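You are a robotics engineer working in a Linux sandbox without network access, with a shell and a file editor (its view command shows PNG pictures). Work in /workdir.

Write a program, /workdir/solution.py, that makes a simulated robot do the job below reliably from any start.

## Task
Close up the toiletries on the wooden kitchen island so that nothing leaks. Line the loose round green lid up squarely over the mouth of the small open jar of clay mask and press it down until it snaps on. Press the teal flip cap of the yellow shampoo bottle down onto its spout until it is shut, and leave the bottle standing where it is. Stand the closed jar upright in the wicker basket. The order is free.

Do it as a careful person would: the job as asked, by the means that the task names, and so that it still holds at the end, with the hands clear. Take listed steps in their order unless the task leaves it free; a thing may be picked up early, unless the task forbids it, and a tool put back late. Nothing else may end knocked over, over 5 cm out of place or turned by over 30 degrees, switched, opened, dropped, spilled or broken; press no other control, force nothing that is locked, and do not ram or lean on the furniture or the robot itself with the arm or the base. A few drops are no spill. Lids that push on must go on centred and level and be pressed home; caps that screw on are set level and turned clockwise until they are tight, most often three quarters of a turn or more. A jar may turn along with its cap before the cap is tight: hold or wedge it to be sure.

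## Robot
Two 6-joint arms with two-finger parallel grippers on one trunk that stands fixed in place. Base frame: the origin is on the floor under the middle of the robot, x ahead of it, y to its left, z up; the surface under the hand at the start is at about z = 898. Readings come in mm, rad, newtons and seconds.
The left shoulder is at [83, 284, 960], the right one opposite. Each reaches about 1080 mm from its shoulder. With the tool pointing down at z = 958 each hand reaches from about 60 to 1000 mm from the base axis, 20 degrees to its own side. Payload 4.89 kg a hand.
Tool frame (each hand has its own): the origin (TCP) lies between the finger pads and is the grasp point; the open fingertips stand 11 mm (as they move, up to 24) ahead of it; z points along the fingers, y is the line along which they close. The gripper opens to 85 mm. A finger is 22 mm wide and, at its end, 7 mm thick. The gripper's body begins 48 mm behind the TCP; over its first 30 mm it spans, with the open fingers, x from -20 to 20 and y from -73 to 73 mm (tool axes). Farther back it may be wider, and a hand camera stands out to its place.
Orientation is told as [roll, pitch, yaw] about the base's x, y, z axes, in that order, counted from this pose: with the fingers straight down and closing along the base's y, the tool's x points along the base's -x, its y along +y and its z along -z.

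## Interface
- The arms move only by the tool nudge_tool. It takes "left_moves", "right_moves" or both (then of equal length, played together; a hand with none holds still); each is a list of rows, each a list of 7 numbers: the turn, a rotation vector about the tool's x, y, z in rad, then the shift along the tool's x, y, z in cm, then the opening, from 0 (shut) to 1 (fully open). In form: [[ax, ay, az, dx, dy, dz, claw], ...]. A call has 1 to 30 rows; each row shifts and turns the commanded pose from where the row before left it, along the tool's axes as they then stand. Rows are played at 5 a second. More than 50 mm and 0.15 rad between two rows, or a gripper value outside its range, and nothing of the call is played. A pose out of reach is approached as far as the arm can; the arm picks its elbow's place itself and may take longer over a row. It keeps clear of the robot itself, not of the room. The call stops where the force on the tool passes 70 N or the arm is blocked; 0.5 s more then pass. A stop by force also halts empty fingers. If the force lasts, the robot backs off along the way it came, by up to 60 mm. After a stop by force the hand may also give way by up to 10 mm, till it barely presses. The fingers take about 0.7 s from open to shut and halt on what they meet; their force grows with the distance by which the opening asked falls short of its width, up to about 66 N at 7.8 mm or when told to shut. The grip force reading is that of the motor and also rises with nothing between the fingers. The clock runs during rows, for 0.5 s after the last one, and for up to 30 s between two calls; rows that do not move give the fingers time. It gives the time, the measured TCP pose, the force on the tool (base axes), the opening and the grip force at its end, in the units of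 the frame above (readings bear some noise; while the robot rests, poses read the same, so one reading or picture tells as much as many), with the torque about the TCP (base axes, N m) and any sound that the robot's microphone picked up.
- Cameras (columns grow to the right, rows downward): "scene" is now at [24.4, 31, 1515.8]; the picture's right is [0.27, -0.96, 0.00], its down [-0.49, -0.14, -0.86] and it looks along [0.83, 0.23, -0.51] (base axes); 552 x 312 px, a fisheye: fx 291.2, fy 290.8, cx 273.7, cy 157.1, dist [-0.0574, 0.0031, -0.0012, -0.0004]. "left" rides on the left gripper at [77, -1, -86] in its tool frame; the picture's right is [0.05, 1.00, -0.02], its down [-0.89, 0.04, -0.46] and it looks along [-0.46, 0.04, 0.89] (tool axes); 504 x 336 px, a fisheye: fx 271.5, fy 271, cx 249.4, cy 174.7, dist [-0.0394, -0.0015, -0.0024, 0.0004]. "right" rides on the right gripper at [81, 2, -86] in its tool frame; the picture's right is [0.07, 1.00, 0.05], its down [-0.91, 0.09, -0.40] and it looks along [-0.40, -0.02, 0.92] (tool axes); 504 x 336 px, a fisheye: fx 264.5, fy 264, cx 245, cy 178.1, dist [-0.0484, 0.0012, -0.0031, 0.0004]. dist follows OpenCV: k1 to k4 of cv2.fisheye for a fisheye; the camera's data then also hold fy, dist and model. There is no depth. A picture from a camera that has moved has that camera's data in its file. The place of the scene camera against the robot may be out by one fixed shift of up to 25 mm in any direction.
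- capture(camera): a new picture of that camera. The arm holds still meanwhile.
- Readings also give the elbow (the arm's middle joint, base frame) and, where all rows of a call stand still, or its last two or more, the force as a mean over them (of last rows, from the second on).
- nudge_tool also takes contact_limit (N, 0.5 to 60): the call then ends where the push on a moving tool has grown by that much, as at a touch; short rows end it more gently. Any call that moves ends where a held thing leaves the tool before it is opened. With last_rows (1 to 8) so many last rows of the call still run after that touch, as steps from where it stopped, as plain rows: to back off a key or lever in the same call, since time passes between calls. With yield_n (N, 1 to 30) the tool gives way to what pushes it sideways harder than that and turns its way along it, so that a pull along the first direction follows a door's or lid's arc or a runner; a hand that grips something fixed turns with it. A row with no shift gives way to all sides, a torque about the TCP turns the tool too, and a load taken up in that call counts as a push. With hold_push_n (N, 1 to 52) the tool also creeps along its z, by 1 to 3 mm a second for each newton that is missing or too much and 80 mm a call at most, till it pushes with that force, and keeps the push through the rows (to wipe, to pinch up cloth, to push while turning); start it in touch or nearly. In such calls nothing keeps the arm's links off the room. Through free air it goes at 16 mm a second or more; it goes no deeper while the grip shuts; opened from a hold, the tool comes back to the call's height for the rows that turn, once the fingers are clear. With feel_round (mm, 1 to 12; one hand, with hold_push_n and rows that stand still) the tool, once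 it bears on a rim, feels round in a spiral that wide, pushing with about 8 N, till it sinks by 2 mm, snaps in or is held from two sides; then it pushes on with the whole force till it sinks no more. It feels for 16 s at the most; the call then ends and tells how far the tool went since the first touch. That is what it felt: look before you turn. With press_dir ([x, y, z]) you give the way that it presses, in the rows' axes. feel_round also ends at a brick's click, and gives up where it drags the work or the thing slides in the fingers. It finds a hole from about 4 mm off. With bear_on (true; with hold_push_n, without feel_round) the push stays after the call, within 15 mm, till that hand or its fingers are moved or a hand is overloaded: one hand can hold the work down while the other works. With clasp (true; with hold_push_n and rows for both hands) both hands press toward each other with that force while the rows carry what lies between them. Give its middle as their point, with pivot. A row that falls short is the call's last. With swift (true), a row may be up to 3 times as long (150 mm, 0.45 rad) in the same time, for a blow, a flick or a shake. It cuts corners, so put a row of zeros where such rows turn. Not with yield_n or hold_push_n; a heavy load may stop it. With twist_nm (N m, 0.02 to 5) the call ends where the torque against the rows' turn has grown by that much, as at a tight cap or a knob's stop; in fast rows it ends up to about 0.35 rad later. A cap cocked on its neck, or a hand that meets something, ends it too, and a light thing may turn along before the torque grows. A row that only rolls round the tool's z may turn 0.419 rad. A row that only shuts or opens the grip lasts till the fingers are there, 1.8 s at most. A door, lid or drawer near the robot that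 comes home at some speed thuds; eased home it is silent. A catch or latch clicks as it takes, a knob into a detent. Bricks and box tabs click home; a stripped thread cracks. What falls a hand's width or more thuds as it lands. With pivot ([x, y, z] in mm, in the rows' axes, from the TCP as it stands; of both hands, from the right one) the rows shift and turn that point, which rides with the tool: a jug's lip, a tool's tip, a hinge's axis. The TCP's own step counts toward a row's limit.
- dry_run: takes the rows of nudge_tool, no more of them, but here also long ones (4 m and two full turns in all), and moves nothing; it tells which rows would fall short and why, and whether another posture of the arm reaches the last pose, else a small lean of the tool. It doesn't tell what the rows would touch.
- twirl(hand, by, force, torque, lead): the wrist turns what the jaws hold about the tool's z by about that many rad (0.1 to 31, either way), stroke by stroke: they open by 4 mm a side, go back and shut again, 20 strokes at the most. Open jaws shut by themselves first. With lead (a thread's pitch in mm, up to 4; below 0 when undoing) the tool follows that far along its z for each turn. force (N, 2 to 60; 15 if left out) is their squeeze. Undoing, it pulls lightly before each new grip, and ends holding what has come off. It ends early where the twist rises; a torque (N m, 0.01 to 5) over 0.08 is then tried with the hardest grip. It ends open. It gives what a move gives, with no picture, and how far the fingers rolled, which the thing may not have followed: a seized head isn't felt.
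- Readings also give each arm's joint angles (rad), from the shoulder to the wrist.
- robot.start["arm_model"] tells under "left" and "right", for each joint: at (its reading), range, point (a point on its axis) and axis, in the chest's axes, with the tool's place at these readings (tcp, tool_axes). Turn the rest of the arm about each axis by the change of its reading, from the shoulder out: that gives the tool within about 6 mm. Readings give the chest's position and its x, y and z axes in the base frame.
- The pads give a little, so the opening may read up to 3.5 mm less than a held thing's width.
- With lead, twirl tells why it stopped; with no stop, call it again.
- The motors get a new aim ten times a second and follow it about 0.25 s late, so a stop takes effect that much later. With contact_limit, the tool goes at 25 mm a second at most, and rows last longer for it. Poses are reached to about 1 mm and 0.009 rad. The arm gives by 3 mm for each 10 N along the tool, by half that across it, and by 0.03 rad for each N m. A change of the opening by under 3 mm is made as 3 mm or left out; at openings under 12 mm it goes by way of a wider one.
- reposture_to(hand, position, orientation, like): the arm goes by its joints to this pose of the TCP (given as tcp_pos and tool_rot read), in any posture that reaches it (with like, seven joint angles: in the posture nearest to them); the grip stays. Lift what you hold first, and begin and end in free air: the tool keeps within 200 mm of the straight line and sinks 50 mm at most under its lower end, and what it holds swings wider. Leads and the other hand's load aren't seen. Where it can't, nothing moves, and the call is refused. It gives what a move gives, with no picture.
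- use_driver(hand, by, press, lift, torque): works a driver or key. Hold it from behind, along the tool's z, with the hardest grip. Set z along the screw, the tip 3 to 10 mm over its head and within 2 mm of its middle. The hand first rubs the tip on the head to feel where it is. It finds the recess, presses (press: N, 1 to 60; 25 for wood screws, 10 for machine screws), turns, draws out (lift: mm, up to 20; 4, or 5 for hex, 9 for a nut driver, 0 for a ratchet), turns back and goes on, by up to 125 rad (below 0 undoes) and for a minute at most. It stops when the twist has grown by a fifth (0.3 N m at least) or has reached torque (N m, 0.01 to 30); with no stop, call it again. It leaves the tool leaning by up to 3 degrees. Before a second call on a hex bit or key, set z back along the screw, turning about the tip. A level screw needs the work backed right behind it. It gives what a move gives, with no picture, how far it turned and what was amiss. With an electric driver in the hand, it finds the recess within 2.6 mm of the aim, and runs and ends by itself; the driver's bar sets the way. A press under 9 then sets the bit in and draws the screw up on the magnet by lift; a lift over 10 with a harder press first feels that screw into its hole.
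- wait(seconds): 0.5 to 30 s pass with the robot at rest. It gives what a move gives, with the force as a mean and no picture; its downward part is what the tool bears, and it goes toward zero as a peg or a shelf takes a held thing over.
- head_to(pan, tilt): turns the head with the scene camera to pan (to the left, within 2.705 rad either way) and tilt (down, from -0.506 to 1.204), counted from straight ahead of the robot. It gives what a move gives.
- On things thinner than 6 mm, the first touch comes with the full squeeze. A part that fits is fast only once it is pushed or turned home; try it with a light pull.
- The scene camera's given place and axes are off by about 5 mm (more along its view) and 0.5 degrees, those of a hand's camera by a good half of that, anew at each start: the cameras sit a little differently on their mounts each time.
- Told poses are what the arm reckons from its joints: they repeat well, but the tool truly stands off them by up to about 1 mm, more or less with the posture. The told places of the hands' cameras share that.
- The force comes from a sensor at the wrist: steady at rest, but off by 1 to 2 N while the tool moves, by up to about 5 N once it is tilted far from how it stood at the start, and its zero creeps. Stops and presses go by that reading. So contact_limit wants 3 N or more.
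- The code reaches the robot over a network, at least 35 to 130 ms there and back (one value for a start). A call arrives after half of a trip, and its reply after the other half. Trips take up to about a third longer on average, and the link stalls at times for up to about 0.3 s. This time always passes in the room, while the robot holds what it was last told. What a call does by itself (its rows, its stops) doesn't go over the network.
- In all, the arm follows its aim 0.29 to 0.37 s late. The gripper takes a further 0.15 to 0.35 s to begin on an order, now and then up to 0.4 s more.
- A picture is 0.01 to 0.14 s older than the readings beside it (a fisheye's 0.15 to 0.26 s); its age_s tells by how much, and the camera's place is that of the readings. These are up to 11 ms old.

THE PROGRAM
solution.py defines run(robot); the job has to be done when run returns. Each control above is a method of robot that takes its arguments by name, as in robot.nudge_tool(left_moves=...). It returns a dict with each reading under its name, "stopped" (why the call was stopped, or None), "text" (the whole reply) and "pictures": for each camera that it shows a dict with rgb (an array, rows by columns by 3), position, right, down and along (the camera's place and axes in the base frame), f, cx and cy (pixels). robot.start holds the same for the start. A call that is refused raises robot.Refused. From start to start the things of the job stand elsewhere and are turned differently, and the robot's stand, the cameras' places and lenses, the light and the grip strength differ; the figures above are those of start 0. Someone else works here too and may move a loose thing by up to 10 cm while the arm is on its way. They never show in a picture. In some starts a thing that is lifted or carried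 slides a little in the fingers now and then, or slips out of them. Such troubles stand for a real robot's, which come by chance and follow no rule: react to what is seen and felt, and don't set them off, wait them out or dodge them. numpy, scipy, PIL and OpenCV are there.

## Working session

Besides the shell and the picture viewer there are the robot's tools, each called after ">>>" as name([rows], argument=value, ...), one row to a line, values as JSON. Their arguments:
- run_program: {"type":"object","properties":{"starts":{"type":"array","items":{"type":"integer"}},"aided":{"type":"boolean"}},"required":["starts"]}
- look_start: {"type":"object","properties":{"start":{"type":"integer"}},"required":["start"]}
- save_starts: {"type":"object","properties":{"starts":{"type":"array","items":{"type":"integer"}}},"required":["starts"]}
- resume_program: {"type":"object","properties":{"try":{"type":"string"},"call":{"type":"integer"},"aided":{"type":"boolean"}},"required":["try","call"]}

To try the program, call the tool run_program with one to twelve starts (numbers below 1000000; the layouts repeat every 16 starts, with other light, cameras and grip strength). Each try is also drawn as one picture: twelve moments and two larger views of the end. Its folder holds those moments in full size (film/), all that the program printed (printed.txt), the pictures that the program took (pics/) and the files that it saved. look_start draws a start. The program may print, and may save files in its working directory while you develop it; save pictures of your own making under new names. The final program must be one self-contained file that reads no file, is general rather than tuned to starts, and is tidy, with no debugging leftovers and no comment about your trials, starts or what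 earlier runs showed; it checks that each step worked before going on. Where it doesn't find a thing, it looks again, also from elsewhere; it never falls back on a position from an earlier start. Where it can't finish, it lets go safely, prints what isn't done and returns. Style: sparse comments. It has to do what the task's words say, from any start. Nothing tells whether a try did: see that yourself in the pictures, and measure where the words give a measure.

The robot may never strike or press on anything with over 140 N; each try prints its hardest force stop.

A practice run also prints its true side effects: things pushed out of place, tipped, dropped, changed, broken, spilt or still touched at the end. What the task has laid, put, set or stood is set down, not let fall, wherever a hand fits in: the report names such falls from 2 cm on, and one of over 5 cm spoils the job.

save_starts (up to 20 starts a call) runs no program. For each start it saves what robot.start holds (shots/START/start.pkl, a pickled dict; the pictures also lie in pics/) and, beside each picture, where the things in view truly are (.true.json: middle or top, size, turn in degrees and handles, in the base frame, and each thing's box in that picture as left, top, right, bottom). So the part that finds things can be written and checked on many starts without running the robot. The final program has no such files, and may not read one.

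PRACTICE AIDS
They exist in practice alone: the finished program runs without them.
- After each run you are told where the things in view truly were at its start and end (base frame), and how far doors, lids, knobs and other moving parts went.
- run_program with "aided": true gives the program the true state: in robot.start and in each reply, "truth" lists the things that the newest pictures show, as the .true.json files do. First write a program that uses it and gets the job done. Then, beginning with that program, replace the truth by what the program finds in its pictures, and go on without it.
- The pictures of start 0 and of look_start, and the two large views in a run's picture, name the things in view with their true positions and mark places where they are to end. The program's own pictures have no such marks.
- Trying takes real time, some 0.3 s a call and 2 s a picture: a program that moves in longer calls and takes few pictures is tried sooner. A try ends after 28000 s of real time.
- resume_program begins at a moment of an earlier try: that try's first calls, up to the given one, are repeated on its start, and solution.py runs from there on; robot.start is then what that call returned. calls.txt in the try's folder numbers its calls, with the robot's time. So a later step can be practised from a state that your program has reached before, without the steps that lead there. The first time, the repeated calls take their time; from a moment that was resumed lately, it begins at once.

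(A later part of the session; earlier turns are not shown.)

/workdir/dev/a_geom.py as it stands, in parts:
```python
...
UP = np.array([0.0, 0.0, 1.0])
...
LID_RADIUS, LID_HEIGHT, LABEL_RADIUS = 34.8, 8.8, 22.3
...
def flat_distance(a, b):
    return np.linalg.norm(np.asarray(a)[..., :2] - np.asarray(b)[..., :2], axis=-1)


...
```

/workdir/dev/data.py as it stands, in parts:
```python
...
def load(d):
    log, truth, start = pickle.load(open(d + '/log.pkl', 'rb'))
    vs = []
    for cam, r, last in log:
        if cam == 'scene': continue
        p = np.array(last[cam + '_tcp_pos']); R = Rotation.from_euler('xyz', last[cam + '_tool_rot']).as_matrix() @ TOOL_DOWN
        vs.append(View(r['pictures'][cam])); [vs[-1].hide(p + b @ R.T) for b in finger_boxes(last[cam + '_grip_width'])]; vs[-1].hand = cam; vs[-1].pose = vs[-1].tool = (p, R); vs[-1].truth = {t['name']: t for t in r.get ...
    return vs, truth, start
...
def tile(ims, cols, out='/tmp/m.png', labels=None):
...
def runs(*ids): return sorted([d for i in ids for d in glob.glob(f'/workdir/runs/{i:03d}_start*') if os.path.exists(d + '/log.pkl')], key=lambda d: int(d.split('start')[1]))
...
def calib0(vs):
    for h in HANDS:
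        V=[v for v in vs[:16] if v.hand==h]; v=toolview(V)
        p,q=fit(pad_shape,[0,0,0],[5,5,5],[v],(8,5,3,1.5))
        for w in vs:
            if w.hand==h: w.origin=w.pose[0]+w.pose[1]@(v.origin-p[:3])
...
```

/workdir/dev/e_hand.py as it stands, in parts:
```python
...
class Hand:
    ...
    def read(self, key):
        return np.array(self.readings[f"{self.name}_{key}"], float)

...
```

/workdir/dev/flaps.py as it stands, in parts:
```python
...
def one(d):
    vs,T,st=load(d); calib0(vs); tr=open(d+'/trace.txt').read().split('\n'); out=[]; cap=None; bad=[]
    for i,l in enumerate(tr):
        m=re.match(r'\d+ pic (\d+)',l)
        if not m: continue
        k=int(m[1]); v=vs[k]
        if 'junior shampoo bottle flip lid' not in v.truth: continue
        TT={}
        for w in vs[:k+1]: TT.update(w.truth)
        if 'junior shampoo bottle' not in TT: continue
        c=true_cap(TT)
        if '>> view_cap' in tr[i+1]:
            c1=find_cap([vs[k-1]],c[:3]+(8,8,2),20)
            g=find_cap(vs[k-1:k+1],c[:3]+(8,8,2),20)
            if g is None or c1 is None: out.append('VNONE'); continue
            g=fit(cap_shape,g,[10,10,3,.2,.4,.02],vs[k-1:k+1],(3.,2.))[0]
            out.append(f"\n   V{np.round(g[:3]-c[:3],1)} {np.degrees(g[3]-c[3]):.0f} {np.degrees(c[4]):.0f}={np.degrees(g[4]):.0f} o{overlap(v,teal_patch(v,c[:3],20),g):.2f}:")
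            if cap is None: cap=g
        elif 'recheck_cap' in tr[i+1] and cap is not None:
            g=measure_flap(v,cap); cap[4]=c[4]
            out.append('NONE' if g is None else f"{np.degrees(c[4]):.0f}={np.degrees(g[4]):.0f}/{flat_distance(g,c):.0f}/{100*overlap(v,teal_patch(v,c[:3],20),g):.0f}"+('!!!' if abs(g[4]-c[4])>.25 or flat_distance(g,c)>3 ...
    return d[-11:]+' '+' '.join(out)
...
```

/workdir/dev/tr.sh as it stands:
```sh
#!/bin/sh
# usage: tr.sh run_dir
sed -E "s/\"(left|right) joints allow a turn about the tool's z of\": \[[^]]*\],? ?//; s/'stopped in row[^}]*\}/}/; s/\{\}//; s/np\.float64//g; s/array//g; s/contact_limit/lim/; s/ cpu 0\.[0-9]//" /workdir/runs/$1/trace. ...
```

>>> run_program(starts=[0,1,7,12,13,15], aided=true)

```text
start 0: the program ran to its end; ended at 1111 s after 644 calls; force stops 0; side effects: none; picture: runs/022_start0/film.png
truly, at the start (base frame, mm): clay mask jar middle [736.0, 425.0, 922.0], turned -27.0 degrees; junior shampoo bottle flip lid middle [875.0, 423.0, 1112.0], turned to 110.0 degrees (shut 0.0, open 150.0); lid middle [540.0, 51.0, 903.0], turned -35.0 degrees
truly, at the end (base frame, mm): clay mask jar middle [732.0, 432.0, 922.0], turned -26.0 degrees; junior shampoo bottle flip lid middle [855.0, 398.0, 1098.0], turned to -0.0 degrees (shut 0.0, open 150.0)
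truly, parts that move: junior shampoo bottle flip lid turns from 0 (shut) to 150 (open) degrees: 110 at the start, -0 to 110 on the way, -0 at the end; left island basket slides from 0 (shut) to 240 (open) mm: 0 at the start, 0 to 0 on the way, 0 at the end; right island basket slides from 0 (shut) to 240 (open) mm: 0 at the start, 0 to 0 on the way, 0 at the end
Trouble in trying to shut the flip cap: the flip cap is not in sight
Trouble in trying to snap the lid on the jar: the jar does not stay in sight
Trouble in trying to snap the lid on the jar: the jar does not stay in sight
Trouble in trying to snap the lid on the jar: the jar does not stay in sight
Trouble in trying to snap the lid on the jar: the jar does not stay in sight
Trouble in trying to snap the lid on the jar: the jar is no longer where it was
Not done: snap the lid on the jar; stand the closed jar in the basket

start 1: the program ran to its end; ended at 566 s after 332 calls; force stops 0; side effects: none; picture: runs/022_start1/film.png
truly, at the start (base frame, mm): clay mask jar middle [581.0, -213.0, 931.0], turned 61.0 degrees; junior shampoo bottle flip lid middle [910.0, 16.0, 1116.0], turned to 129.9 degrees (shut 0.0, open 150.0); cart basket top [842.0, -405.0, 912.0], turned -148.0 degrees; lid middle [567.0, -104.0, 911.0], turned -49.0 degrees
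truly, at the end (base frame, mm): clay mask jar middle [824.0, -416.0, 937.0], turned 30.0 degrees; junior shampoo bottle flip lid middle [883.0, -9.0, 1107.0], turned to -0.0 degrees (shut 0.0, open 150.0); cart basket top [842.0, -405.0, 912.0], turned -148.0 degrees
truly, parts that move: junior shampoo bottle flip lid turns from 0 (shut) to 150 (open) degrees: 129.9 at the start, -0 to 129.9 on the way, -0 at the end; left island basket slides from 0 (shut) to 240 (open) mm: 0 at the start, 0 to 0 on the way, 0 at the end; right island basket slides from 0 (shut) to 240 (open) mm: 0 at the start, 0 to 0 on the way, 0 at the end
Trouble in trying to shut the flip cap: the flip cap is not in sight
Trouble in trying to stand the closed jar in the basket: the jar met something on its way down
Done.

start 7: the program crashed; ended at 495 s after 301 calls; force stops 0; side effects: cream jar/cap is still touched; picture: runs/022_start7/film.png
truly, at the start (base frame, mm): clay mask jar middle [838.0, 124.0, 934.0], turned 86.0 degrees; junior shampoo bottle flip lid middle [924.0, 222.0, 1113.0], turned to 148.0 degrees (shut 0.0, open 150.0); lid middle [532.0, -78.0, 914.0], turned -45.0 degrees
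truly, at the end (base frame, mm): clay mask jar middle [799.0, -172.0, 1116.0], turned 71.0 degrees; junior shampoo bottle flip lid middle [896.0, 197.0, 1109.0], turned to -0.0 degrees (shut 0.0, open 150.0); cart basket top [904.0, -329.0, 915.0], turned -172.0 degrees; lid middle [799.0, -172.0, 1140.0], turned -155.0 degrees; ground coffee tub middle [722.0, -4.0, 979.0], turned -82.0 degrees; wicker basket middle [904.0, -329.0, 976.0], turned -172.0 degrees; junior shampoo bottle middle [896.0, 197.0, 1007.0], turned -50.0 degrees
truly, parts that move: junior shampoo bottle flip lid turns from 0 (shut) to 150 (open) degrees: 148 at the start, -0 to 148 on the way, -0 at the end; left island basket slides from 0 (shut) to 240 (open) mm: 0 at the start, 0 to 0 on the way, 0 at the end; right island basket slides from 0 (shut) to 240 (open) mm: 0 at the start, 0 to 0 on the way, 0 at the end
ow_jar
    self.set_down(places, **how)
    ~~~~~~~~~~~~~^^^^^^^^^^^^^^^
  File "solution.py", line 1475, in g
    try: r = f(s, *a, **k)
             ~^^^^^^^^^^^^
  File "solution.py", line 1221, in set_down
    raise Trouble(f"the {hold.name} met something on its way down")
<run_path>.Trouble: the jar met something on its way down

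During handling of the above exception, another exception occurred:

Traceback (most recent call last):
  File "solution.py", line 1493, in run
    try: _run(robot)
         ~~~~^^^^^^^
  File "solution.py", line 1442, in run
    job.back_off()
    ~~~~~~~~~~~~^^
  File "solution.py", line 1475, in g
    try: r = f(s, *a, **k)
             ~^^^^^^^^^^^^
  File "solution.py", line 1418, in back_off
    self.set_down(self.free_places(self.hold.height, self.hold.hand.aim[0]))
    ~~~~~~~~~~~~~^^^^^^^^^^^^^^^^^^^^^^^^^^^^^^^^^^^^^^^^^^^^^^^^^^^^^^^^^^^
  File "solution.py", line 1475, in g
    try: r = f(s, *a, **k)
             ~^^^^^^^^^^^^
  File "solution.py", line 1218, in set_down
    self.planner.travel(hand, *over(rise))
    ~~~~~~~~~~~~~~~~~~~^^^^^^^^^^^^^^^^^^^
  File "solution.py", line 834, in travel
    max(np.linalg.norm(turn_between(*pair)) for pair in itertools.pairwise(turned)) / 0.14)
    ~~~^^^^^^^^^^^^^^^^^^^^^^^^^^^^^^^^^^^^^^^^^^^^^^^^^^^^^^^^^^^^^^^^^^^^^^^^^^^^
  File "solution.py", line 834, in <genexpr>
    max(np.linalg.norm(turn_between(*pair)) for pair in itertools.pairwise(turned)) / 0.14)
                       ~~~~~~~~~~~~^^^^^^^
  File "solution.py", line 54, in turn_between
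    return Rotation.from_matrix(a.T @ b).as_rotvec()
           ~~~~~~~~~~~~~~~~~~~~^^^^^^^^^
  File "scipy/spatial/transform/_rotation.pyx", line 1159, in scipy.spatial.transform._rotation.Rotation.from_matrix
numpy.linalg.LinAlgError: SVD did not converge

start 12: the program ran to its end; ended at 643 s after 368 calls; force stops 0; side effects: none; picture: runs/022_start12/film.png
truly, at the start (base frame, mm): clay mask jar middle [600.0, 63.0, 928.0], turned -166.0 degrees; junior shampoo bottle flip lid middle [787.0, 264.0, 1118.0], turned to 105.8 degrees (shut 0.0, open 150.0); lid middle [523.0, -13.0, 908.0], turned -40.0 degrees; brown sugar canister middle [655.0, -216.0, 988.0], turned -86.0 degrees; mug middle [641.0, 218.0, 950.0], turned -68.0 degrees
truly, at the end (base frame, mm): clay mask jar middle [952.0, -64.0, 933.0], turned -96.0 degrees; junior shampoo bottle flip lid middle [767.0, 241.0, 1103.0], turned to -0.0 degrees (shut 0.0, open 150.0); cart basket top [989.0, -55.0, 909.0], turned 123.0 degrees
truly, parts that move: junior shampoo bottle flip lid turns from 0 (shut) to 150 (open) degrees: 105.8 at the start, -0 to 105.8 on the way, -0 at the end; left island basket slides from 0 (shut) to 240 (open) mm: 0 at the start, 0 to 0 on the way, 0 at the end; right island basket slides from 0 (shut) to 240 (open) mm: 0 at the start, 0 to 0 on the way, 0 at the end
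Trouble in trying to shut the flip cap: the flip cap is not in sight
Trouble in trying to snap the lid on the jar: the hand has no room at the lid
Trouble in trying to stand the closed jar in the basket: the jar met something on its way down
Done.

start 13: the program ran to its end; ended at 470 s after 266 calls; force stops 0; side effects: none; picture: runs/022_start13/film.png
truly, at the start (base frame, mm): clay mask jar middle [723.0, -13.0, 925.0], turned -12.0 degrees; junior shampoo bottle flip lid middle [982.0, -46.0, 1107.0], turned to 139.2 degrees (shut 0.0, open 150.0); pineapple can middle [621.0, -246.0, 955.0], turned 84.0 degrees
truly, at the end (base frame, mm): clay mask jar middle [871.0, -561.0, 931.0], turned -66.0 degrees; junior shampoo bottle flip lid middle [951.0, -70.0, 1100.0], turned to -0.0 degrees (shut 0.0, open 150.0); cart basket top [908.0, -431.0, 906.0], turned 139.0 degrees
truly, parts that move: junior shampoo bottle flip lid turns from 0 (shut) to 150 (open) degrees: 139.2 at the start, -0 to 139.2 on the way, -0 at the end; left island basket slides from 0 (shut) to 240 (open) mm: 0 at the start, 0 to 0 on the way, 0 at the end; right island basket slides from 0 (shut) to 240 (open) mm: 0 at the start, 0 to 0 on the way, 0 at the end
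Trouble in trying to shut the flip cap: the flip cap is not in sight
Done.

start 15: the program ran to its end; ended at 558 s after 335 calls; force stops 0; side effects: none; picture: runs/022_start15/film.png
truly, at the start (base frame, mm): clay mask jar middle [525.0, 93.0, 932.0], turned 58.0 degrees; junior shampoo bottle flip lid middle [782.0, 293.0, 1113.0], turned to 138.9 degrees (shut 0.0, open 150.0); lid middle [590.0, -14.0, 912.0], turned -44.0 degrees; junior shampoo bottle middle [756.0, 264.0, 1004.0], turned -42.0 degrees
truly, at the end (base frame, mm): junior shampoo bottle flip lid middle [756.0, 264.0, 1107.0], turned to -0.0 degrees (shut 0.0, open 150.0); cart basket top [977.0, 58.0, 913.0], turned -90.0 degrees
truly, parts that move: junior shampoo bottle flip lid turns from 0 (shut) to 150 (open) degrees: 138.9 at the start, -0 to 138.9 on the way, -0 at the end; left island basket slides from 0 (shut) to 240 (open) mm: 0 at the start, 0 to 0 on the way, 0 at the end; right island basket slides from 0 (shut) to 240 (open) mm: 0 at the start, 0 to 0 on the way, 0 at the end
Trouble in trying to shut the flip cap: the flip cap is not in sight
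Trouble in trying to stand the closed jar in the basket: the jar met something on its way down
Done.
```

```bash
cd /workdir && sh dev/tr.sh 022_start0 | awk '/\*\* stale/{on=1} on' | sed -E 's/ bot\[.*//; s/ flap\[.*//' | awk '/>> back_off/{print;skip=1} /take_stock/{skip=0} !skip' | grep -v 'look None' | cut -c1-190 | head -75
```

```text
  ** stale lid [539.6  52.6 906.5] [499.3 -38.9 906.5]
  ** stale jar [735.3 426.6 949.8] [640.8 393.8 949.8]
  >> best_hold ('left', 'lid', 0.0)
  >> best_hold ('left', 'lid', 0.0)
164 t264 l 17  [ 498.6  -38.2 1024.5] F [-1.  -0.6 -0.3] w 85.2 0  
166 pic 46 lid[540.0, 51.0, 903.0] t0 jar[736.0, 425.0, 922.0] t0
  >> sight (99.3, {'jar': ([640.8, 393.8, 949.8]), 'lid': ([539.9,  51.7, 905.7])}, {'lid': 1.0, 'jar': 1.0})
167 t267 l 3  [ 540.1   52.1 1023.7] F [-0.8  0.1 -0.5] w 85.2 0  
169 pic 47 lid[540.0, 51.0, 903.0] t0 jar[736.0, 425.0, 922.0] t0
  >> sight (0.5, {'jar': ([640.8, 393.8, 949.8]), 'lid': ([539.5,  51.5, 905.8])}, {'lid': 1.0, 'jar': 1.0})
170 t272 l 14 {'lim': 8} [540.3  51.9 956. ] F [-0.7  0.  -0.2] w 85.2 0  
172 pic 48 lid[540.0, 51.0, 903.0] t0 jar[736.0, 425.0, 922.0] t0
  >> sight (0.2, {'jar': ([640.8, 393.8, 949.8]), 'lid': ([539.5,  51.3, 906.3])}, {'lid': 1.0, 'jar': 1.0})
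  >> sight (0.4, {'jar': ([640.8, 393.8, 949.8]), 'lid': ([539.9,  51.5, 907. ])}, {'lid': 0.995, 'jar': 1.0})
173 t279 l 29 {'lim': 4} [540.3  51.7 908.7] F [-1.2 -0.1  0.3] w 85.2 0  stopped in row 27 (left hand): touch
174 t280 l 1  [540.2  51.8 915.2] F [-0.9  0.4 -0.5] w 85.2 0  
175 t282 l 1  [540.2  51.8 915.5] F [-1.   0.4 -0.4] w 71.6 65  
176 t285 l 10  [ 540.    52.1 1025.3] F [-0.7 -0.4 -0.1] w 71.6 65  
178 pic 49 lid[539.0, 52.0, 1013.0] t0 jar[736.0, 425.0, 922.0] t0
  >> look (([-0.4, -0.1,  8.7]), ([  0.5,   0.2, -57.3]), ([ 539.7,   52.1, 1016.5]))
  >> take None
179 t290 l 14  [ 596.3  349.6 1076.6] F [-1.   0.  -0.3] w 71.6 64  
181 pic 50 lid[596.0, 349.0, 1064.0] t0 jar[736.0, 425.0, 922.0] t0
  >> look (([-0.2,  0.1,  8.8]), ([  0.5,   0.1, -57.3]), ([ 596.4,  349.3, 1067.8]))
  >> sight (None, {'jar': ([640.8, 393.8, 949.8])}, {'lid': 0.995, 'jar': 1.0})
182 t293 l 4  [ 614.5  365.5 1157.3] F [-1.9 -0.1 -0.4] w 71.6 65  
184 pic 51 lid[617.0, 368.0, 1145.0] t22 jar[736.0, 425.0, 922.0] t0
  >> look (([-0.1, -0. ,  8.5]), ([  0.3,   0. , -57.3]), ([ 616.5,  367.6, 1149.3]))
  >> sight (99.6, {'jar': ([735.1, 425.9, 948.8])}, {'lid': 0.995, 'jar': 1.0})
  >> seek None
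185 t299 l 19  [ 751.   422.3 1075.9] F [-1.3 -0.2  0.1] w 71.6 65  
187 pic 52 lid[752.0, 422.0, 1063.0] t0 jar[736.0, 425.0, 922.0] t0
  >> look (([-0.4,  0. ,  8.5]), ([  0.5,  -0.1, -57.3]), ([ 751.4,  422.4, 1067.4]))
  >> sight (0.6, {'jar': ([735.5, 425.5, 949. ])}, {'lid': 0.995, 'jar': 1.0})
188 t305 l 18 {'lim': 8} [747.5 422.8 985.8] F [-0.8  0.1 -0.1] w 71.6 65  
190 pic 53 lid[748.0, 423.0, 973.0] t0 jar[736.0, 425.0, 922.0] t0
  >> look (([-0.7, -0.1,  9. ]), ([  0.9,   0. , -57.3]), ([748.3, 422.5, 976.8]))
  >> sight (0.3, {'jar': ([735.3, 425.4, 948.7])}, {'lid': 0.995, 'jar': 1.0})
  >> sight (0.4, {'jar': ([735.7, 425.4, 948. ])}, {'lid': 0.995, 'jar': 1.005})
191 t308 l 7 {'lim': 5} [735.5 425.9 969.7] F [-1.3 -0.2 -0.8] w 71.6 65  
192 t309 l 1  [735.4 425.9 969.9] F [-1.5  0.  -0.5] w 71.6 65  
193 t310 l 1  [735.4 424.7 970. ] F [-1.  -0.1 -0.7] w 71.6 65  
194 t311 l 1  [735.4 424.7 970.1] F [-0.9  0.  -0.3] w 71.6 65  
195 t312 l 1  [735.5 425.8 969.8] F [-0.5 -0.6 -0.5] w 71.6 65  
196 t314 l 12 {'lim': 4} [736.1 425.6 964.2] F [-1.2  0.   1.1] w 71.6 65  stopped in row 7 (left hand): touch
197 t332 l 1 {'hold_push_n': 8, 'feel_round': 3, 'press_dir': [-1.8679034369301676e-07, -0.0017647011269054625, 0.9999984429137443]} [734.  427.3 964. ] F [-1.3 -1.7  7.4] w 71.6 65 {'the le
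198 t348 l 1 {'hold_push_n': 8, 'feel_round': 6, 'press_dir': [-4.790608354128419e-06, -0.0006352948181682987, 0.9999997981887593]} [737.3 422.8 963.9] F [-1.6 -0.2  8. ] w 71.6 65 {'the lef
199 t350 l 14 {'lim': 8} [737.2 422.3 964.1] F [-1.3 -0.1  1. ] w 71.6 65  stopped in row 6 (left hand): touch
200 t352 l 1  [737.3 422.5 964.1] F [-1.3  0.2 -0.5] w 85.2 0  
201 t354 l 6  [ 737.2  422.1 1052. ] F [-1.3  0.4 -1. ] w 85.2 0  
  >> put_lid_on None cpu 2.3
202 t355 l 4  [ 738.2  422.1 1049.2] F [-1.  -0.1 -0.3] w 85.2 0  
  >> begin ('left', ([  0.,   0., -10.]), ([-10.,   0.,   0.]), ())
204 pic 54 lid[739.0, 422.0, 950.0] t10 jar[733.0, 426.0, 922.0] t0
205 t359 l 1  [ 737.9  422.2 1048.8] F [-1.4 -0.1  0.2] w 0.0 47  
206 t361 l 9 {'lim': 6} [ 739.   420.8 1009.9] F [-0.8  0.3  0. ] w 0.0 47  
207 t365 l 16 {'lim': 6} [738.8 420.9 980. ] F [-1.3  0.   5.7] w 0.0 56  
208 t368 l 17 {'lim': 12} [738.9 420.7 980.1] F [-0.6 -0.3  2.5] w 0.0 47  stopped in row 8 (left hand): touch
209 t371 l 28 {'lim': 24} [739.2 420.5 979.9] F [-1.  -0.5  4.6] w 0.0 47  stopped in row 15 (left hand): touch
210 t375 l 30 {'lim': 36} [739.3 421.3 979.9] F [-0.7 -1.1  4.5] w 0.0 56  stopped in row 17 (left hand): touch
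211 t379 l 30 {'lim': 48} [739.4 421.1 979.9] F [-1.5 -0.2  5.8] w 0.0 56  stopped in row 18 (left hand): touch
212 t383 l 30 {'lim': 60} [740.5 421.8 979.9] F [-1.4 -0.6  5.9] w 0.0 56  stopped in row 18 (left hand): touch
213 t385 l 5  [ 740.4  421.6 1045.4] F [-0.8  0.  -0.5] w 0.0 46  
214 t387 l 1  [ 740.5  421.6 1045.4] F [-0.4 -0.1 -0.3] w 85.2 0  
216 pic 55 lid[741.0, 423.0, 950.0] t10 jar[735.0, 428.0, 922.0] t0
  >> press_lid None
  >> best_hold ('left', 'jar', 0.2)
217 t391 l 5  [ 741.   422.7 1060.8] F [-0.8 -0.2 -0.9] w 85.2 0  
219 pic 56 lid[741.0, 423.0, 950.0] t10 jar[735.0, 428.0, 922.0] t0
  >> sight (1.0, {'jar': ([740.4, 423.7, 952.1])}, {'lid': 0.995, 'jar': 1.005})
220 t395 l 14 {'lim': 8} [740.8 424.1 990.7] F [-1.4  0.3 -0.1] w 85.2 0  
222 pic 57 lid[741.0, 423.0, 950.0] t10 jar[735.0, 428.0, 922.0] t0
  >> sight (None, {'jar': ([740.4, 423.7, 952.1])}, {'lid': 0.995, 'jar': 1.005})
223 t398 l 4  [ 740.4  424.1 1058.8] F [-1.4  0.1 -0.9] w 85.2 0  
224 t399 l 1  [ 740.5  424.1 1058.7] F [-1.5  0.1 -0.9] w 85.2 0  
```

```bash
cd /workdir && sh dev/tr.sh 022_start7 | tail -14 | cut -c1-260
```

```text
291 t476 l 14 {'lim': 4} [838.1 123.7 958.4] F [-1.7  0.7  0.9] w 85.2 0  
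292 t479 l 1  [837.9 123.7 958.6] F [-1.1  1.   3.6] w 71.5 57  
293 t481 l 10  [ 838.2  124.1 1068. ] F [-0.8  0.  -0.9] w 71.5 56  
295 pic 81 lid[838.0, 124.0, 1067.0] t0 jar[838.0, 124.0, 1044.0] t0 bot[896.0, 197.0, 1007.0] t0 flap[896.0, 197.0, 1109.0] t-0.0
  >> look (([ 2.1, -0.1, -2.3]), ([ 32.1,  -0.2, -47.4]), ([ 838.6,  124.1, 1071.1]))
  >> take None cpu 2.2
296 t487 l 20  [ 787.9 -164.1 1142.3] F [-1.9  0.6 -0.6] w 71.5 57  
298 pic 82 lid[788.0, -164.0, 1141.0] t0 jar[788.0, -164.0, 1117.0] t0 bot[896.0, 197.0, 1007.0] t0 flap[896.0, 197.0, 1109.0] t-0.0
  >> look (([ 2.2, -0. , -2.3]), ([ 31.9,  -0.4, -47.6]), ([ 788.6, -164.3, 1145.1]))
299 t492 l 30 {'lim': 6} [ 800.8 -174.  1091.1] F [-1.8  0.4  1.3] w 71.5 57  stopped in row 15 (left hand): touch
  !! set_down the jar met something on its way down
  !! stow_jar the jar met something on its way down
300 t494 l 4  [ 799.4 -172.8 1135.4] F [-1.3  0.4 -0.6] w 71.5 57 {'left hand out of reach, approached as far as the arm can': 'row 4 (row 4: joint 3 at its end (1 is at the shoulder); short by 5.0 mm and 0.0 rad)'} 
301 t495 l 1  [ 798.2 -171.5 1140.8] F [-1.6  0.6 -0.6] w 71.5 56  
```

```bash
cd /workdir && grep -h feel_round runs/022_start0/trace.txt | cut -c100-520; for d in runs/012_* runs/018_* runs/021_* runs/022_*; do echo -n "${d#runs/}: "; sh dev/tr.sh ${d#runs/} | grep -E "feel_round" | sed -E "s/.*'feel_round': ([0-9]).*\} (\[[^]]*\]) F.*w [0-9. ]+/\1 /" | cut -c1-220 | tr '\n' '|'; echo; done
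```

```text
11269054625, 0.9999984429137443]} [734.  427.3 964. ] F [-1.3 -1.7  7.4] w 71.6 65 {'the left tool went since the first touch': [-2.2, 1.6, -0.3]} 
8181682987, 0.9999997981887593]} [737.3 422.8 963.9] F [-1.6 -0.2  8. ] w 71.6 65 {'the left tool went since the first touch': [3.6, -4.4, 0.0]} 
012_start0: 
012_start17: 
012_start18: 
012_start19: 
012_start20: 
012_start21: 
012_start23: 
012_start24: 
012_start25: 3 {'the left tool went since the first touch': [-1.6, -2.0, 0.0]} |
012_start26: 
012_start28: 
012_start29: 
018_start32: 
018_start33: 
018_start34: 3 {'the left tool went since the first touch': [-4.1, 0.7, -4.5]} |
018_start35: 
018_start36: 
018_start37: 
018_start38: 
018_start39: 
018_start42: 
018_start45: 
018_start46: 
018_start47: 3 {'the left tool went since the first touch': [-1.5, -1.2, -4.0]} |
021_start32: 
021_start35: 3 {'the left tool went since the first touch': [-1.3, -3.1, 0.1]} |6 {'the left tool went since the first touch': [5.3, 3.7, -0.1]} |
021_start40: 
021_start41: 
021_start42: 3 {'the left tool went since the first touch': [-1.9, -2.0, 0.0], 'hardest press of base, trunk or arm so far': '80 N', 'stops so far': 1} |6 {'the left tool went since the first touch': [5.2, 3.3, 0.1], 'hardest press of base, trunk or arm so far': '80 N', 'stops so far': 1} |
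021_start43: 3 {'the left tool went since the first touch': [1.1, -3.7, -4.2]} |
021_start44: 3 (left hand): it sank and bears again, or is held from two sides|
021_start48: 
021_start49: 
021_start50: 
021_start52: 
021_start63: 3 {'the left tool went since the first touch': [-2.3, 1.6, 0.0]} |
022_start0: 3 {'the left tool went since the first touch': [-2.2, 1.6, -0.3]} |6 {'the left tool went since the first touch': [3.6, -4.4, 0.0]} |
022_start1: 3 {'the right tool went since the first touch': [-0.7, 0.7, -4.8]} |
022_start12: 3 {'the right tool went since the first touch': [-2.4, 1.6, 0.0]} |6 {'the right tool went since the first touch': [4.6, 3.8, 0.0]} |
022_start13: 3 {'the right tool went since the first touch': [-2.1, 2.2, 0.0]} |6 {'the right tool went since the first touch': [2.5, -5.6, 0.0]} |
022_start15: 3 {'the left tool went since the first touch': [-2.6, 1.2, -4.9]} |
022_start7: 
```

```bash
cd /workdir && cat > /tmp/a.py <<'E'
exec(open('/workdir/dev/data.py').read())
vs,T,st=load('runs/022_start0'); calib0(vs)
tile([vs[i].rgb for i in (51,52,53,54,56,57)],3,labels=(51,52,53,54,56,57))
for i in (52,53,54): print(vs[i].truth['lid'],vs[i].truth['clay mask jar'])
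E
python3 /tmp/a.py
```

```text
{'name': 'lid', 'centre': [752.0, 422.0, 1063.0], 'size': [72.0, 72.0, 10.0], 'yaw': 115.0, 'tilt': 0, 'foot_top_z': [1058.0, 1068.0]} {'name': 'clay mask jar', 'centre': [736.0, 425.0, 922.0], 'size': [64.0, 64.0, 49.0], 'yaw': -27.0, 'tilt': 0, 'foot_top_z': [898.0, 947.0]}
{'name': 'lid', 'centre': [748.0, 423.0, 973.0], 'size': [72.0, 72.0, 10.0], 'yaw': 115.0, 'tilt': 0, 'foot_top_z': [968.0, 978.0]} {'name': 'clay mask jar', 'centre': [736.0, 425.0, 922.0], 'size': [64.0, 64.0, 49.0], 'yaw': -27.0, 'tilt': 0, 'foot_top_z': [898.0, 947.0]}
{'name': 'lid', 'centre': [739.0, 422.0, 950.0], 'size': [72.0, 72.0, 10.0], 'yaw': 114.0, 'tilt': 10, 'foot_top_z': [937.0, 963.0]} {'name': 'clay mask jar', 'centre': [733.0, 426.0, 922.0], 'size': [64.0, 64.0, 49.0], 'yaw': -26.0, 'tilt': 0, 'foot_top_z': [898.0, 947.0]}
```

View /tmp/m.png

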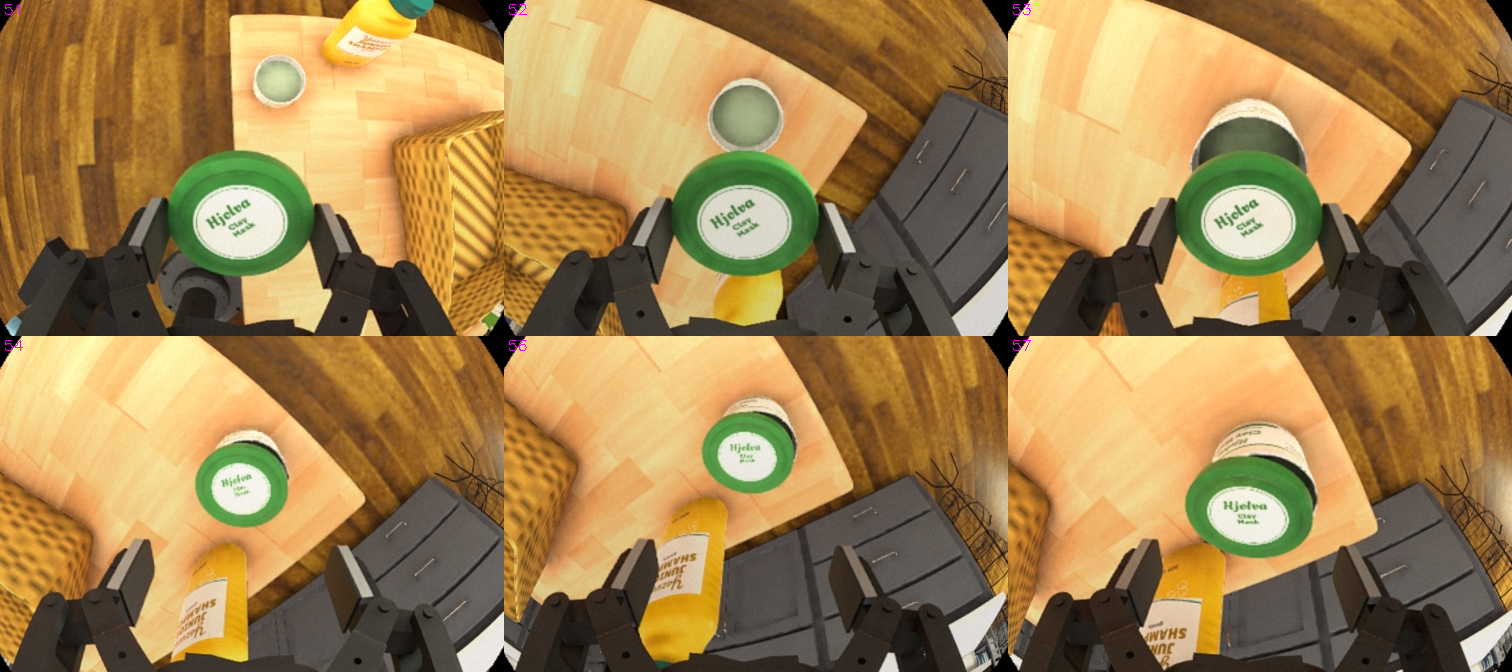

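```bash
cd /workdir && cat > dev/seat.py <<'E'
exec(open('/workdir/dev/data.py').read())
import re
num=lambda s:np.array([float(x) for x in re.findall(r'-?\d+\.?\d*(?:e-?\d+)?',s)])
for d in [x for n in sys.argv[1:] for x in runs(int(n))]:
    tr=open(d+'/trace.txt').read().replace('array','').split('\n'); vs,T,st=load(d)
    for i,l in enumerate(tr):
        if '>> put_lid_on' not in l: continue
        j=max(k for k in range(i) if '>> sight' in tr[k]); jar=num(re.search(r"'jar': \(\[([^]]*)\]",tr[j])[1])
        k=max(k for k in range(i) if '>> look (' in tr[k]); A=[num(x) for x in re.findall(r'\[([^]]*)\]',tr[k])]
        p=int(re.search(r'pic (\d+)',tr[k-1])[1]); t=vs[p].truth; tl,tj=t['lid'],t['clay mask jar']; tcp=vs[p].tool[0]
        s=f"{d[14:]:12s} jarerr {jar-[*tj['centre'][:2],tj['foot_top_z'][1]]} liderr {A[2]-[*tl['centre'][:2],tl['centre'][2]+5]} aside {flat_distance(A[2],jar):.0f} |"
        on=False
        for m in tr[j+1:i]:
            on|="'contact_limit': 4" in m
            if not on or 'w 85' in m: continue
            P=num(re.search(r'\[([^]]*)\] F',m)[1]); e=P-tcp+A[2]-jar-UP*LID_HEIGHT
            s+=(' F' if 'feel' in m else ' ')+str(np.round(e,1))+('SNAP' if 'snap' in m else '')
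        nxt=[m for m in tr[i:i+25]]
        s+=' | '+' '.join(re.search(r'lid\[.*?\] (t\d+)',m)[1] for m in nxt if ' pic ' in m and 'lid[' in m)[:3]+(' snap later' if any('snap' in m for m in nxt) else '')
        print(re.sub(' +',' ',s))
E
python3 dev/seat.py 12 18 21 22
```

```text
018_start32 jarerr [-0.1 0.9 1.7] liderr [ 0.4 0.2 -1.3] aside 48 | [ 0. -0.2 -6.2] [ 0.1 -0.2 -6.3] | t0 snap later
018_start33 jarerr [ 0. -0.2 1.4] liderr [-1. 0.4 -0.5] aside 48 | [ 0. 0.4 -5.2] [-0.1 0.4 -6.3]SNAP | t0 
018_start34 jarerr [-0.2 0.4 -0.8] liderr [-0.6 1.1 -3.7] aside 47 | [ 0.5 -0.3 -1.1] F[-3.7 0.3 -5.7] [-3.6 0.5 -5.6] | t0 snap later
018_start35 jarerr [0.5 0.4 0.1] liderr [ 0.2 -0.1 -1.3] aside 36 | [ 0. 0.1 -5. ] [-0.3 0. -5.1] [-0.5 0. -6. ] [-0.5 0.7 83.8] | t0 snap later
018_start36 jarerr [-0.3 -0.4 1.6] liderr [-0.5 -0.5 -1.4] aside 36 | [ 0.1 -0.5 -6.5] [ 0.1 -0.5 -6.5] | t0 snap later
018_start37 jarerr [-0.7 1. 0.4] liderr [-0.7 0.3 -1.7] aside 49 | [ 0. -0.3 -5.7] [ 0.2 -0.4 -5.9] | t0 snap later
018_start38 jarerr [ 0.7 -0.1 1.6] liderr [-0.1 0.4 -1.2] aside 48 | [-0.3 0.1 -6.4] [-0.2 0.2 -6.5] | t0 snap later
018_start39 jarerr [ 0.1 -1.1 3.4] liderr [ 0.2 0.6 -1.1] aside 1 | [ 0.3 -0.2 -4.4] [ 0.2 -0.2 -4.5] | t0 snap later
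018_start42 jarerr [0.1 0.6 0.4] liderr [-0.1 -0.3 -1.5] aside 48 | [ 0.6 0.2 -5.6] [ 0.7 0.2 -5.6] | t0 snap later
018_start45 jarerr [1.2 1.2 2. ] liderr [0.9 0.5 0. ] aside 48 | [-0.5 -0.1 -5.7] [-0.5 0. -5.7] [-0.5 0. -5.7] [ 0.1 0.2 82.4] | t0 snap later
018_start46 jarerr [0.2 0.6 1.5] liderr [ 0.9 0.4 -1. ] aside 48 | [ 0.1 0. -5. ] [ 0.2 -0.3 -5. ] | t0 snap later
018_start47 jarerr [-0.4 -1.1 2. ] liderr [-0.2 -1.1 -0.8] aside 49 | [ 0.2 0.5 -1.9] F[-1.2 -0.8 -5.9] [-2.3 -0.7 -7.1]SNAP | t0 
021_start32 jarerr [-0.8 0.7 0.5] liderr [-0.8 0. -0.8] aside 35 | [ 0.1 0. -5.3] [ 0. 0.2 -5.3] | t0 snap later
021_start35 jarerr [0.3 0.4 0.6] liderr [-0.6 0.1 -0.5] aside 36 | [ 0. 0.1 -5. ] F[-1.4 -3. -5. ] F[ 3.6 0.8 -5. ] [ 3.5 0.8 -4.9] | t0 snap later
021_start40 jarerr [0.3 0. 2. ] liderr [-0.2 -0.2 0.1] aside 24 | [-0.2 0.7 -5.6] [-0.1 0.7 -5.6] | t0 snap later
021_start41 jarerr [-0.1 0. -0.1] liderr [-0.2 -0.3 -2.4] aside 49 | [ 0. 0. -5.1] [ 0. -0.1 -5.2] | t0 snap later
021_start42 jarerr [-0.2 -0.5 -0.2] liderr [-1.1 -1.2 -2. ] aside 24 | [ 0.2 0.6 -1.5] F[-1.7 -1.4 -5.6] F[ 3.4 1.9 -5.7] [ 3.7 1.5 -6.6]SNAP | t0 
021_start43 jarerr [0.1 0. 1.5] liderr [ 0.6 -0.3 -1.5] aside 47 | [ 0.1 -0.5 -2.1] F[ 1.1 -4.2 -6.7] [ 0.9 -4.2 -7.8]SNAP | t0 
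021_start44 jarerr [-0.1 -1.1 1.3] liderr [-0.8 -0.9 -0.5] aside 48 | [-0.2 -1. -0.8] F[-3.6 -0.5 -6.4]SNAP [-3.6 -0.4 -6.4] [-3.5 -0.3 82. ] | t0 
021_start48 jarerr [-0.6 -0.2 1.1] liderr [ 0. -0.4 -2.2] aside 36 | [ 0.4 0.1 -6.7] [ 0.4 0.2 -6.7] [ 0.5 0.2 -6.7] [ 0.1 -0.2 80.4] | t0 snap later
021_start49 jarerr [0.9 0.3 1.4] liderr [ 0.1 0.3 -0.1] aside 12 | [-0.1 0.2 -5.3] [-0.1 0.2 -5.3] | t0 snap later
021_start50 jarerr [ 1.8 -0.3 3.5] liderr [ 1.1 -0.2 -0.9] aside 47 | [-0.4 -0.2 -6.9] [-0.4 -0.2 -7. ] | t0 snap later
021_start52 jarerr [ 0.2 -0.5 2.1] liderr [ 0.1 -0.3 -0.5] aside 37 | [-0.4 0.2 -5.8] [-0.3 0.2 -6.8]SNAP [-0.3 0.2 -6.8] [-0.6 0.2 82.1] | t0 
021_start63 jarerr [ 0. -0.4 -0.1] liderr [ 0.2 -0.2 -1.9] aside 48 | [ 0.5 -0.2 -1.4] F[-1.6 1.3 -5.4] [-1.5 1.3 -5.4] | t0 snap later
022_start0 jarerr [-0.3 0.4 1. ] liderr [ 0.3 -0.5 -1.2] aside 13 | [ 1.1 0. -1.6] F[-1. 1.7 -1.8] F[ 2.3 -2.8 -1.9] [ 2.2 -3.3 -1.7] | t10
022_start1 jarerr [ 0.3 -0.3 0.4] liderr [-0.3 0.2 -0.9] aside 47 | [ 0.8 -0.3 -0.8] F[ 0.3 0.4 -5.6] [ 0.2 0.3 -5.5] | t0 snap later
022_start7 jarerr [ 0.2 -0.2 1.7] liderr [-0.1 -0.3 -2. ] aside 11 | [ 0.1 -0.5 -7. ] [-0. -0.5 -8.2]SNAP | t0 
022_start12 jarerr [ 0.5 0.8 -1.2] liderr [ 0.4 0.7 -2.8] aside 49 | [-0.2 -0.6 -4.4] F[-2.5 1.2 -4.4] F[ 2.1 4.8 -4.5] [ 2.2 4.5 -4.4] [ 2.1 4.5 -4.4] [ 2.5 4.4 82.6] | t0 snap later
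022_start13 jarerr [1. 1.4 1.6] liderr [ 1. 0.5 -1.1] aside 49 | [-0.1 -0.4 -6.3] F[-1.9 2. -6.4] F[ 0.6 -3.5 -6.3] [ 0.5 -3.6 -6.2] | t0 snap later
022_start15 jarerr [-0.2 -0.7 0.8] liderr [-0.7 -1.2 -0.3] aside 49 | [ 0.6 0.5 -0.8] F[-1.6 1.6 -5.7] [-1.3 1.6 -5.5] | t0 snap later
```

```bash
cd /workdir && for r in 022_start13 021_start42; do sh dev/tr.sh $r | grep -B14 -A3 "feel_round': 3" | sed -E 's/ bot\[.*//; s/ flap\[.*//; s/, .press_dir[^}]*//' | cut -c1-200; echo; done; grep -n "3.3" runs/021_start42/solution.py
```

```text
212 pic 58 lid[739.0, -71.0, 1060.0] t0 jar[723.0, -13.0, 925.0] t0
  >> look (([-1.1,  0.3, 14.8]), ([ -0. ,  -0.1, -57.3]), ([ 739.3,  -70.7, 1064.6]))
  >> sight (2.5, {'jar': ([724. , -11.2, 952.5])}, {'lid': 0.999, 'jar': 1.0})
213 t341 r 19 {'lim': 8} [737.4 -57.6 989.5] F [ 0.   0.3 -0.2] w 70.3 40  
215 pic 59 lid[737.0, -59.0, 971.0] t0 jar[723.0, -13.0, 925.0] t0
  >> look (([-1. ,  0.3, 14.8]), ([ -0.1,  -0.1, -57.3]), ([738. , -58.5, 974.9]))
  >> sight (0.7, {'jar': ([724.1, -11.9, 950.8])}, {'lid': 0.999, 'jar': 1.0})
  >> sight (0.4, {'jar': ([724. , -11.6, 951.6])}, {'lid': 0.999, 'jar': 0.996})
216 t346 r 16 {'lim': 5} [724.6 -11.3 973.9] F [-0.1  0.   0.6] w 70.3 40  
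217 t347 r 1  [724.6 -11.3 974.1] F [-0.4  0.2  0.1] w 70.3 40  
218 t348 r 1  [723.9 -12.2 973.7] F [-0.2  0.3  0.1] w 70.3 40  
219 t349 r 1  [723.8 -12.  973.6] F [-0.1  0.2  0.3] w 70.3 40  
220 t350 r 1  [723.8 -10.8 973.6] F [-0.3 -0.3 -0.2] w 70.3 40  
221 t352 r 12 {'lim': 4} [723.3 -11.2 968.9] F [0.1 0.3 0.9] w 70.3 41  stopped in row 7 (right hand): touch
222 t369 r 1 {'hold_push_n': 8, 'feel_round': 3} [721.5  -8.8 968.8] F [ 0.3 -2.3  8.1] w 70.3 41 {'the right tool went since the first touch': [-2.1, 2.2, 0.0]} 
223 t386 r 1 {'hold_push_n': 8, 'feel_round': 6} [724.  -14.3 968.9] F [2.5 1.5 7.2] w 70.3 40 {'the right tool went since the first touch': [2.5, -5.6, 0.0]} 
224 t388 r 14 {'lim': 8} [723.9 -14.4 969. ] F [0.4 0.6 0.5] w 70.3 40  stopped in row 6 (right hand): touch
225 t390 r 1  [722.7 -14.4 969. ] F [ 0.2  0.1 -0.1] w 85.1 0  

127 pic 31 lid[600.0, -219.0, 1063.0] t0 jar[624.0, -181.0, 921.0] t0
  >> look (([ 0.8, -0.2, 10.3]), ([  0.8,   0. , -57.3]), ([ 598.9, -218.9, 1066.3]))
  >> sight (2.4, {'jar': ([ 623.8, -181.2,  947.7])}, {'lid': 1.013, 'jar': 1.0})
128 t250 l 19 {'lim': 8} [ 610.9 -202.7  983.6] F [-0.2 -0.3  0. ] w 72.0 61 {'hardest press of base, trunk or arm so far': '80 N', 'stops so far': 1} 
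130 pic 32 lid[612.0, -201.0, 970.0] t0 jar[624.0, -181.0, 921.0] t0
  >> look (([ 0.5, -0.2, 10.6]), ([  0.9,  -0.1, -57.3]), ([ 610.9, -202.2,  973. ]))
  >> sight (0.7, {'jar': ([ 624.4, -180.9,  947.1])}, {'lid': 1.013, 'jar': 1.0})
  >> sight (0.8, {'jar': ([ 623.8, -181.5,  945.8])}, {'lid': 1.013, 'jar': 1.011})
131 t254 l 10 {'lim': 5} [ 623.7 -181.   967.7] F [0.3 0.  0. ] w 72.0 61 {'hardest press of base, trunk or arm so far': '80 N', 'stops so far': 1} 
132 t255 l 1  [ 623.8 -181.1  967.8] F [0.4 0.  0. ] w 72.0 61 {'hardest press of base, trunk or arm so far': '80 N', 'stops so far': 1} 
133 t256 l 1  [ 624.4 -182.1  968.1] F [0.  0.1 0. ] w 72.0 61 {'hardest press of base, trunk or arm so far': '80 N', 'stops so far': 1} 
134 t256 l 1  [ 623.6 -181.2  968. ] F [ 0.3  0.  -0.2] w 72.0 61 {'hardest press of base, trunk or arm so far': '80 N', 'stops so far': 1} 
135 t257 l 1  [ 623.6 -181.3  967.8] F [ 0.1 -0.1 -0.4] w 72.0 61 {'hardest press of base, trunk or arm so far': '80 N', 'stops so far': 1} 
136 t259 l 12 {'lim': 4} [ 624.  -181.5  963.7] F [-0.1  0.1 -0.4] w 72.0 61 {'hardest press of base, trunk or arm so far': '80 N', 'stops so far': 1} stopped in row 6 (left hand): touch
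137 t277 l 1 {'hold_push_n': 8, 'feel_round': 3} [ 622.1 -183.5  959.6] F [2.5 0.4 9. ] w 72.0 61 {'the left tool went since the first touch': [-1.9, -2.0, 0.0], 'hardest press of base, trunk or arm s
138 t294 l 1 {'hold_push_n': 8, 'feel_round': 6} [ 627.2 -180.2  959.5] F [-1.  2.  6.] w 72.0 62 {'the left tool went since the first touch': [5.2, 3.3, 0.1], 'hardest press of base, trunk or arm so 
139 t296 l 14 {'lim': 8} [ 627.5 -180.6  958.6] F [-0.1  0.2 -0.6] w 72.0 61 {'heard': 'snap', 'hardest press of base, trunk or arm so far': '80 N', 'stops so far': 1} stopped in row 7 (left hand): to
140 t297 l 1  [ 627.6 -180.5  959.4] F [-0.2  0.   0.1] w 85.3 0 {'hardest press of base, trunk or arm so far': '80 N', 'stops so far': 1} 

1268:            if hand.pose()[0][2] > over(yaw, -3.3)[0][2] and "snap" not in hand.heard:
```

```bash
cd /workdir && sh dev/tr.sh 022_start13 | grep -B16 -m1 ">> take None" | sed -E 's/ bot\[.*//; s/ flap\[.*//' | cut -c1-200; cat dev/grips.py; python3 dev/grips.py 21 | cut -c1-200
```

```text
  >> sight (97.4, {'jar': ([669.5,  72.1, 952.1]), 'lid': ([ 600.5, -120.1,  909.4])}, {'lid': 1.0, 'jar': 1.0})
186 t298 r 5  [ 600.5 -120.2 1027.5] F [-0.2  0.  -0.5] w 84.7 0  
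188 pic 51 lid[600.0, -121.0, 905.0] t0 jar[723.0, -13.0, 925.0] t0
  >> look None
  >> sight (0.4, {'jar': ([669.5,  72.1, 952.1]), 'lid': ([ 600.6, -120.4,  909. ])}, {'lid': 1.0, 'jar': 1.0})
189 t302 r 14 {'lim': 8} [ 600.6 -119.7  958.8] F [0.3 0.7 0.3] w 84.7 0  
191 pic 52 lid[600.0, -121.0, 905.0] t0 jar[723.0, -13.0, 925.0] t0
  >> look None
  >> sight (0.1, {'jar': ([669.5,  72.1, 952.1]), 'lid': ([ 600.7, -120.5,  908.9])}, {'lid': 1.0, 'jar': 1.0})
  >> sight (0.1, {'jar': ([669.5,  72.1, 952.1]), 'lid': ([ 600.6, -120.4,  909.1])}, {'lid': 0.999, 'jar': 1.0})
192 t310 r 29 {'lim': 4} [ 600.6 -120.3  911.8] F [-1.  -0.1  1.7] w 84.7 0  stopped in row 27 (right hand): touch
193 t311 r 1  [ 600.6 -120.1  918. ] F [-0.3  0.  -0.4] w 84.7 0  
194 t313 r 1  [ 600.7 -120.   918.3] F [ 0.1  0.4 -0.1] w 70.7 42  
195 t316 r 10  [ 600.3 -120.1 1028.1] F [ 0.1  0.  -0.4] w 70.7 42  
197 pic 53 lid[600.0, -121.0, 1015.0] t0 jar[723.0, -13.0, 925.0] t0
  >> look (([-0.6,  0.1,  9. ]), ([ -0.2,  -0.5, -57.3]), ([ 600.6, -120.5, 1019.1]))
  >> take None
exec(open('/workdir/dev/data.py').read())
for d in runs(*map(int,sys.argv[1:])):
    log,truth,st=pickle.load(open(d+'/log.pkl','rb')); out=[]
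    for cam,r,last in log:
        if cam=='scene' or not 50<last[cam+'_grip_width']<80: continue
        T={t['name']:t for t in r.get('truth') or []}
        if 'lid' not in T: continue
        p=np.array(last[cam+'_tcp_pos']); R=Rotation.from_euler('xyz',last[cam+'_tool_rot']).as_matrix()@TOOL_DOWN
        o=(np.array(T['lid']['centre'])+UP*4-p)@R
        j='J' if 'clay mask jar' in T and np.linalg.norm(np.array(T['clay mask jar']['centre'])-T['lid']['centre'])<28 else 'L'
        out.append(f"{j}{last[cam+'_grip_width']}/{last[cam+'_grasp_force']:.0f}N {o[0]:.0f},{o[2]:.1f} t{T['lid'].get('tilt')}")
    print(d[-11:],' | '.join(out))
021_start32 L71.3/80N -0,8.2 t0 | L70.5/79N -0,10.3 t0 | L70.5/79N -1,10.2 t0 | J70.5/81N -3,-3.2 t0 | J70.5/81N -4,-2.8 t1 | J70.5/81N -3,-3.1 t1
021_start35 L70.4/76N 0,15.1 t0 | L70.4/88N 2,8.8 t0 | L70.7/89N -1,9.1 t0 | L70.7/89N -0,8.4 t0 | L70.4/88N -0,10.4 t0 | J71.6/90N 4,-0.7 t0 | J71.6/90N 4,-0.7 t0 | J71.6/89N 4,-1.3 t1
021_start40 L71.2/70N -0,9.6 t0 | L71.2/71N -0,9.4 t0 | L71.2/70N -0,9.6 t0 | J71.2/71N -1,-0.2 t0 | J71.2/71N -0,-0.5 t1 | J71.2/71N -1,-0.4 t0
021_start41 L71.6/74N 0,7.9 t0 | L71.6/74N 0,8.5 t1 | L71.6/74N -0,8.2 t1 | J70.5/74N 1,-1.8 t0 | J70.5/74N 1,-2.8 t0 | J70.5/74N 1,-1.8 t1
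021_start42 L72.0/61N 2,9.7 t0 | L72.0/61N 1,9.6 t0 | L72.0/61N 2,9.6 t0 | J70.5/62N 1,-2.7 t0 | J70.5/62N 1,-2.3 t1 | J70.5/62N 1,-2.8 t1
021_start43 L71.7/53N -0,10.0 t0 | L71.7/53N 0,10.2 t0 | L71.7/53N 0,10.2 t0 | J71.7/53N -1,-1.8 t0 | J71.7/53N -1,-2.5 t0 | J71.7/52N -1,-2.4 t0
021_start44 L72.0/24N -1,8.5 t0 | L72.0/24N -1,8.7 t0 | L72.0/24N -1,8.7 t0 | J70.8/24N 2,-2.3 t0 | J70.8/24N 2,-2.3 t0 | J70.8/23N 2,-2.5 t1
021_start48 L70.8/35N -0,8.6 t0 | L70.8/34N -1,8.0 t0 | L70.8/35N -0,8.0 t0 | J70.5/35N -4,-2.9 t0 | J70.5/35N -4,-2.7 t1 | J70.5/35N -4,-2.7 t1
021_start49 L71.5/40N 0,9.4 t0 | L71.5/41N -0,9.4 t0 | L71.5/41N 0,9.4 t0 | J71.5/41N 0,-2.7 t0 | J71.5/41N 1,-2.9 t1 | J71.5/41N 1,-2.9 t1
021_start50 L71.3/48N -2,9.2 t0 | L71.3/48N -2,9.1 t0 | L71.3/48N -1,8.9 t0 | J71.3/49N -2,-1.9 t0 | J71.3/48N -2,-1.6 t0 | J71.3/48N -1,-2.6 t0
021_start52 L72.0/34N 0,9.5 t0 | L72.0/34N -0,9.5 t1 | L72.0/34N 1,8.7 t1 | J71.5/34N -0,-0.0 t0 | J71.5/34N -0,-0.5 t1 | J71.5/33N -1,0.3 t1
021_start63 L72.0/80N -0,9.1 t0 | L72.0/80N -0,8.8 t0 | L72.0/80N -0,9.0 t0 | J71.6/80N 1,-4.3 t0 | J71.6/81N 2,-3.6 t0 | J71.6/81N 1,-4.0 t0
```

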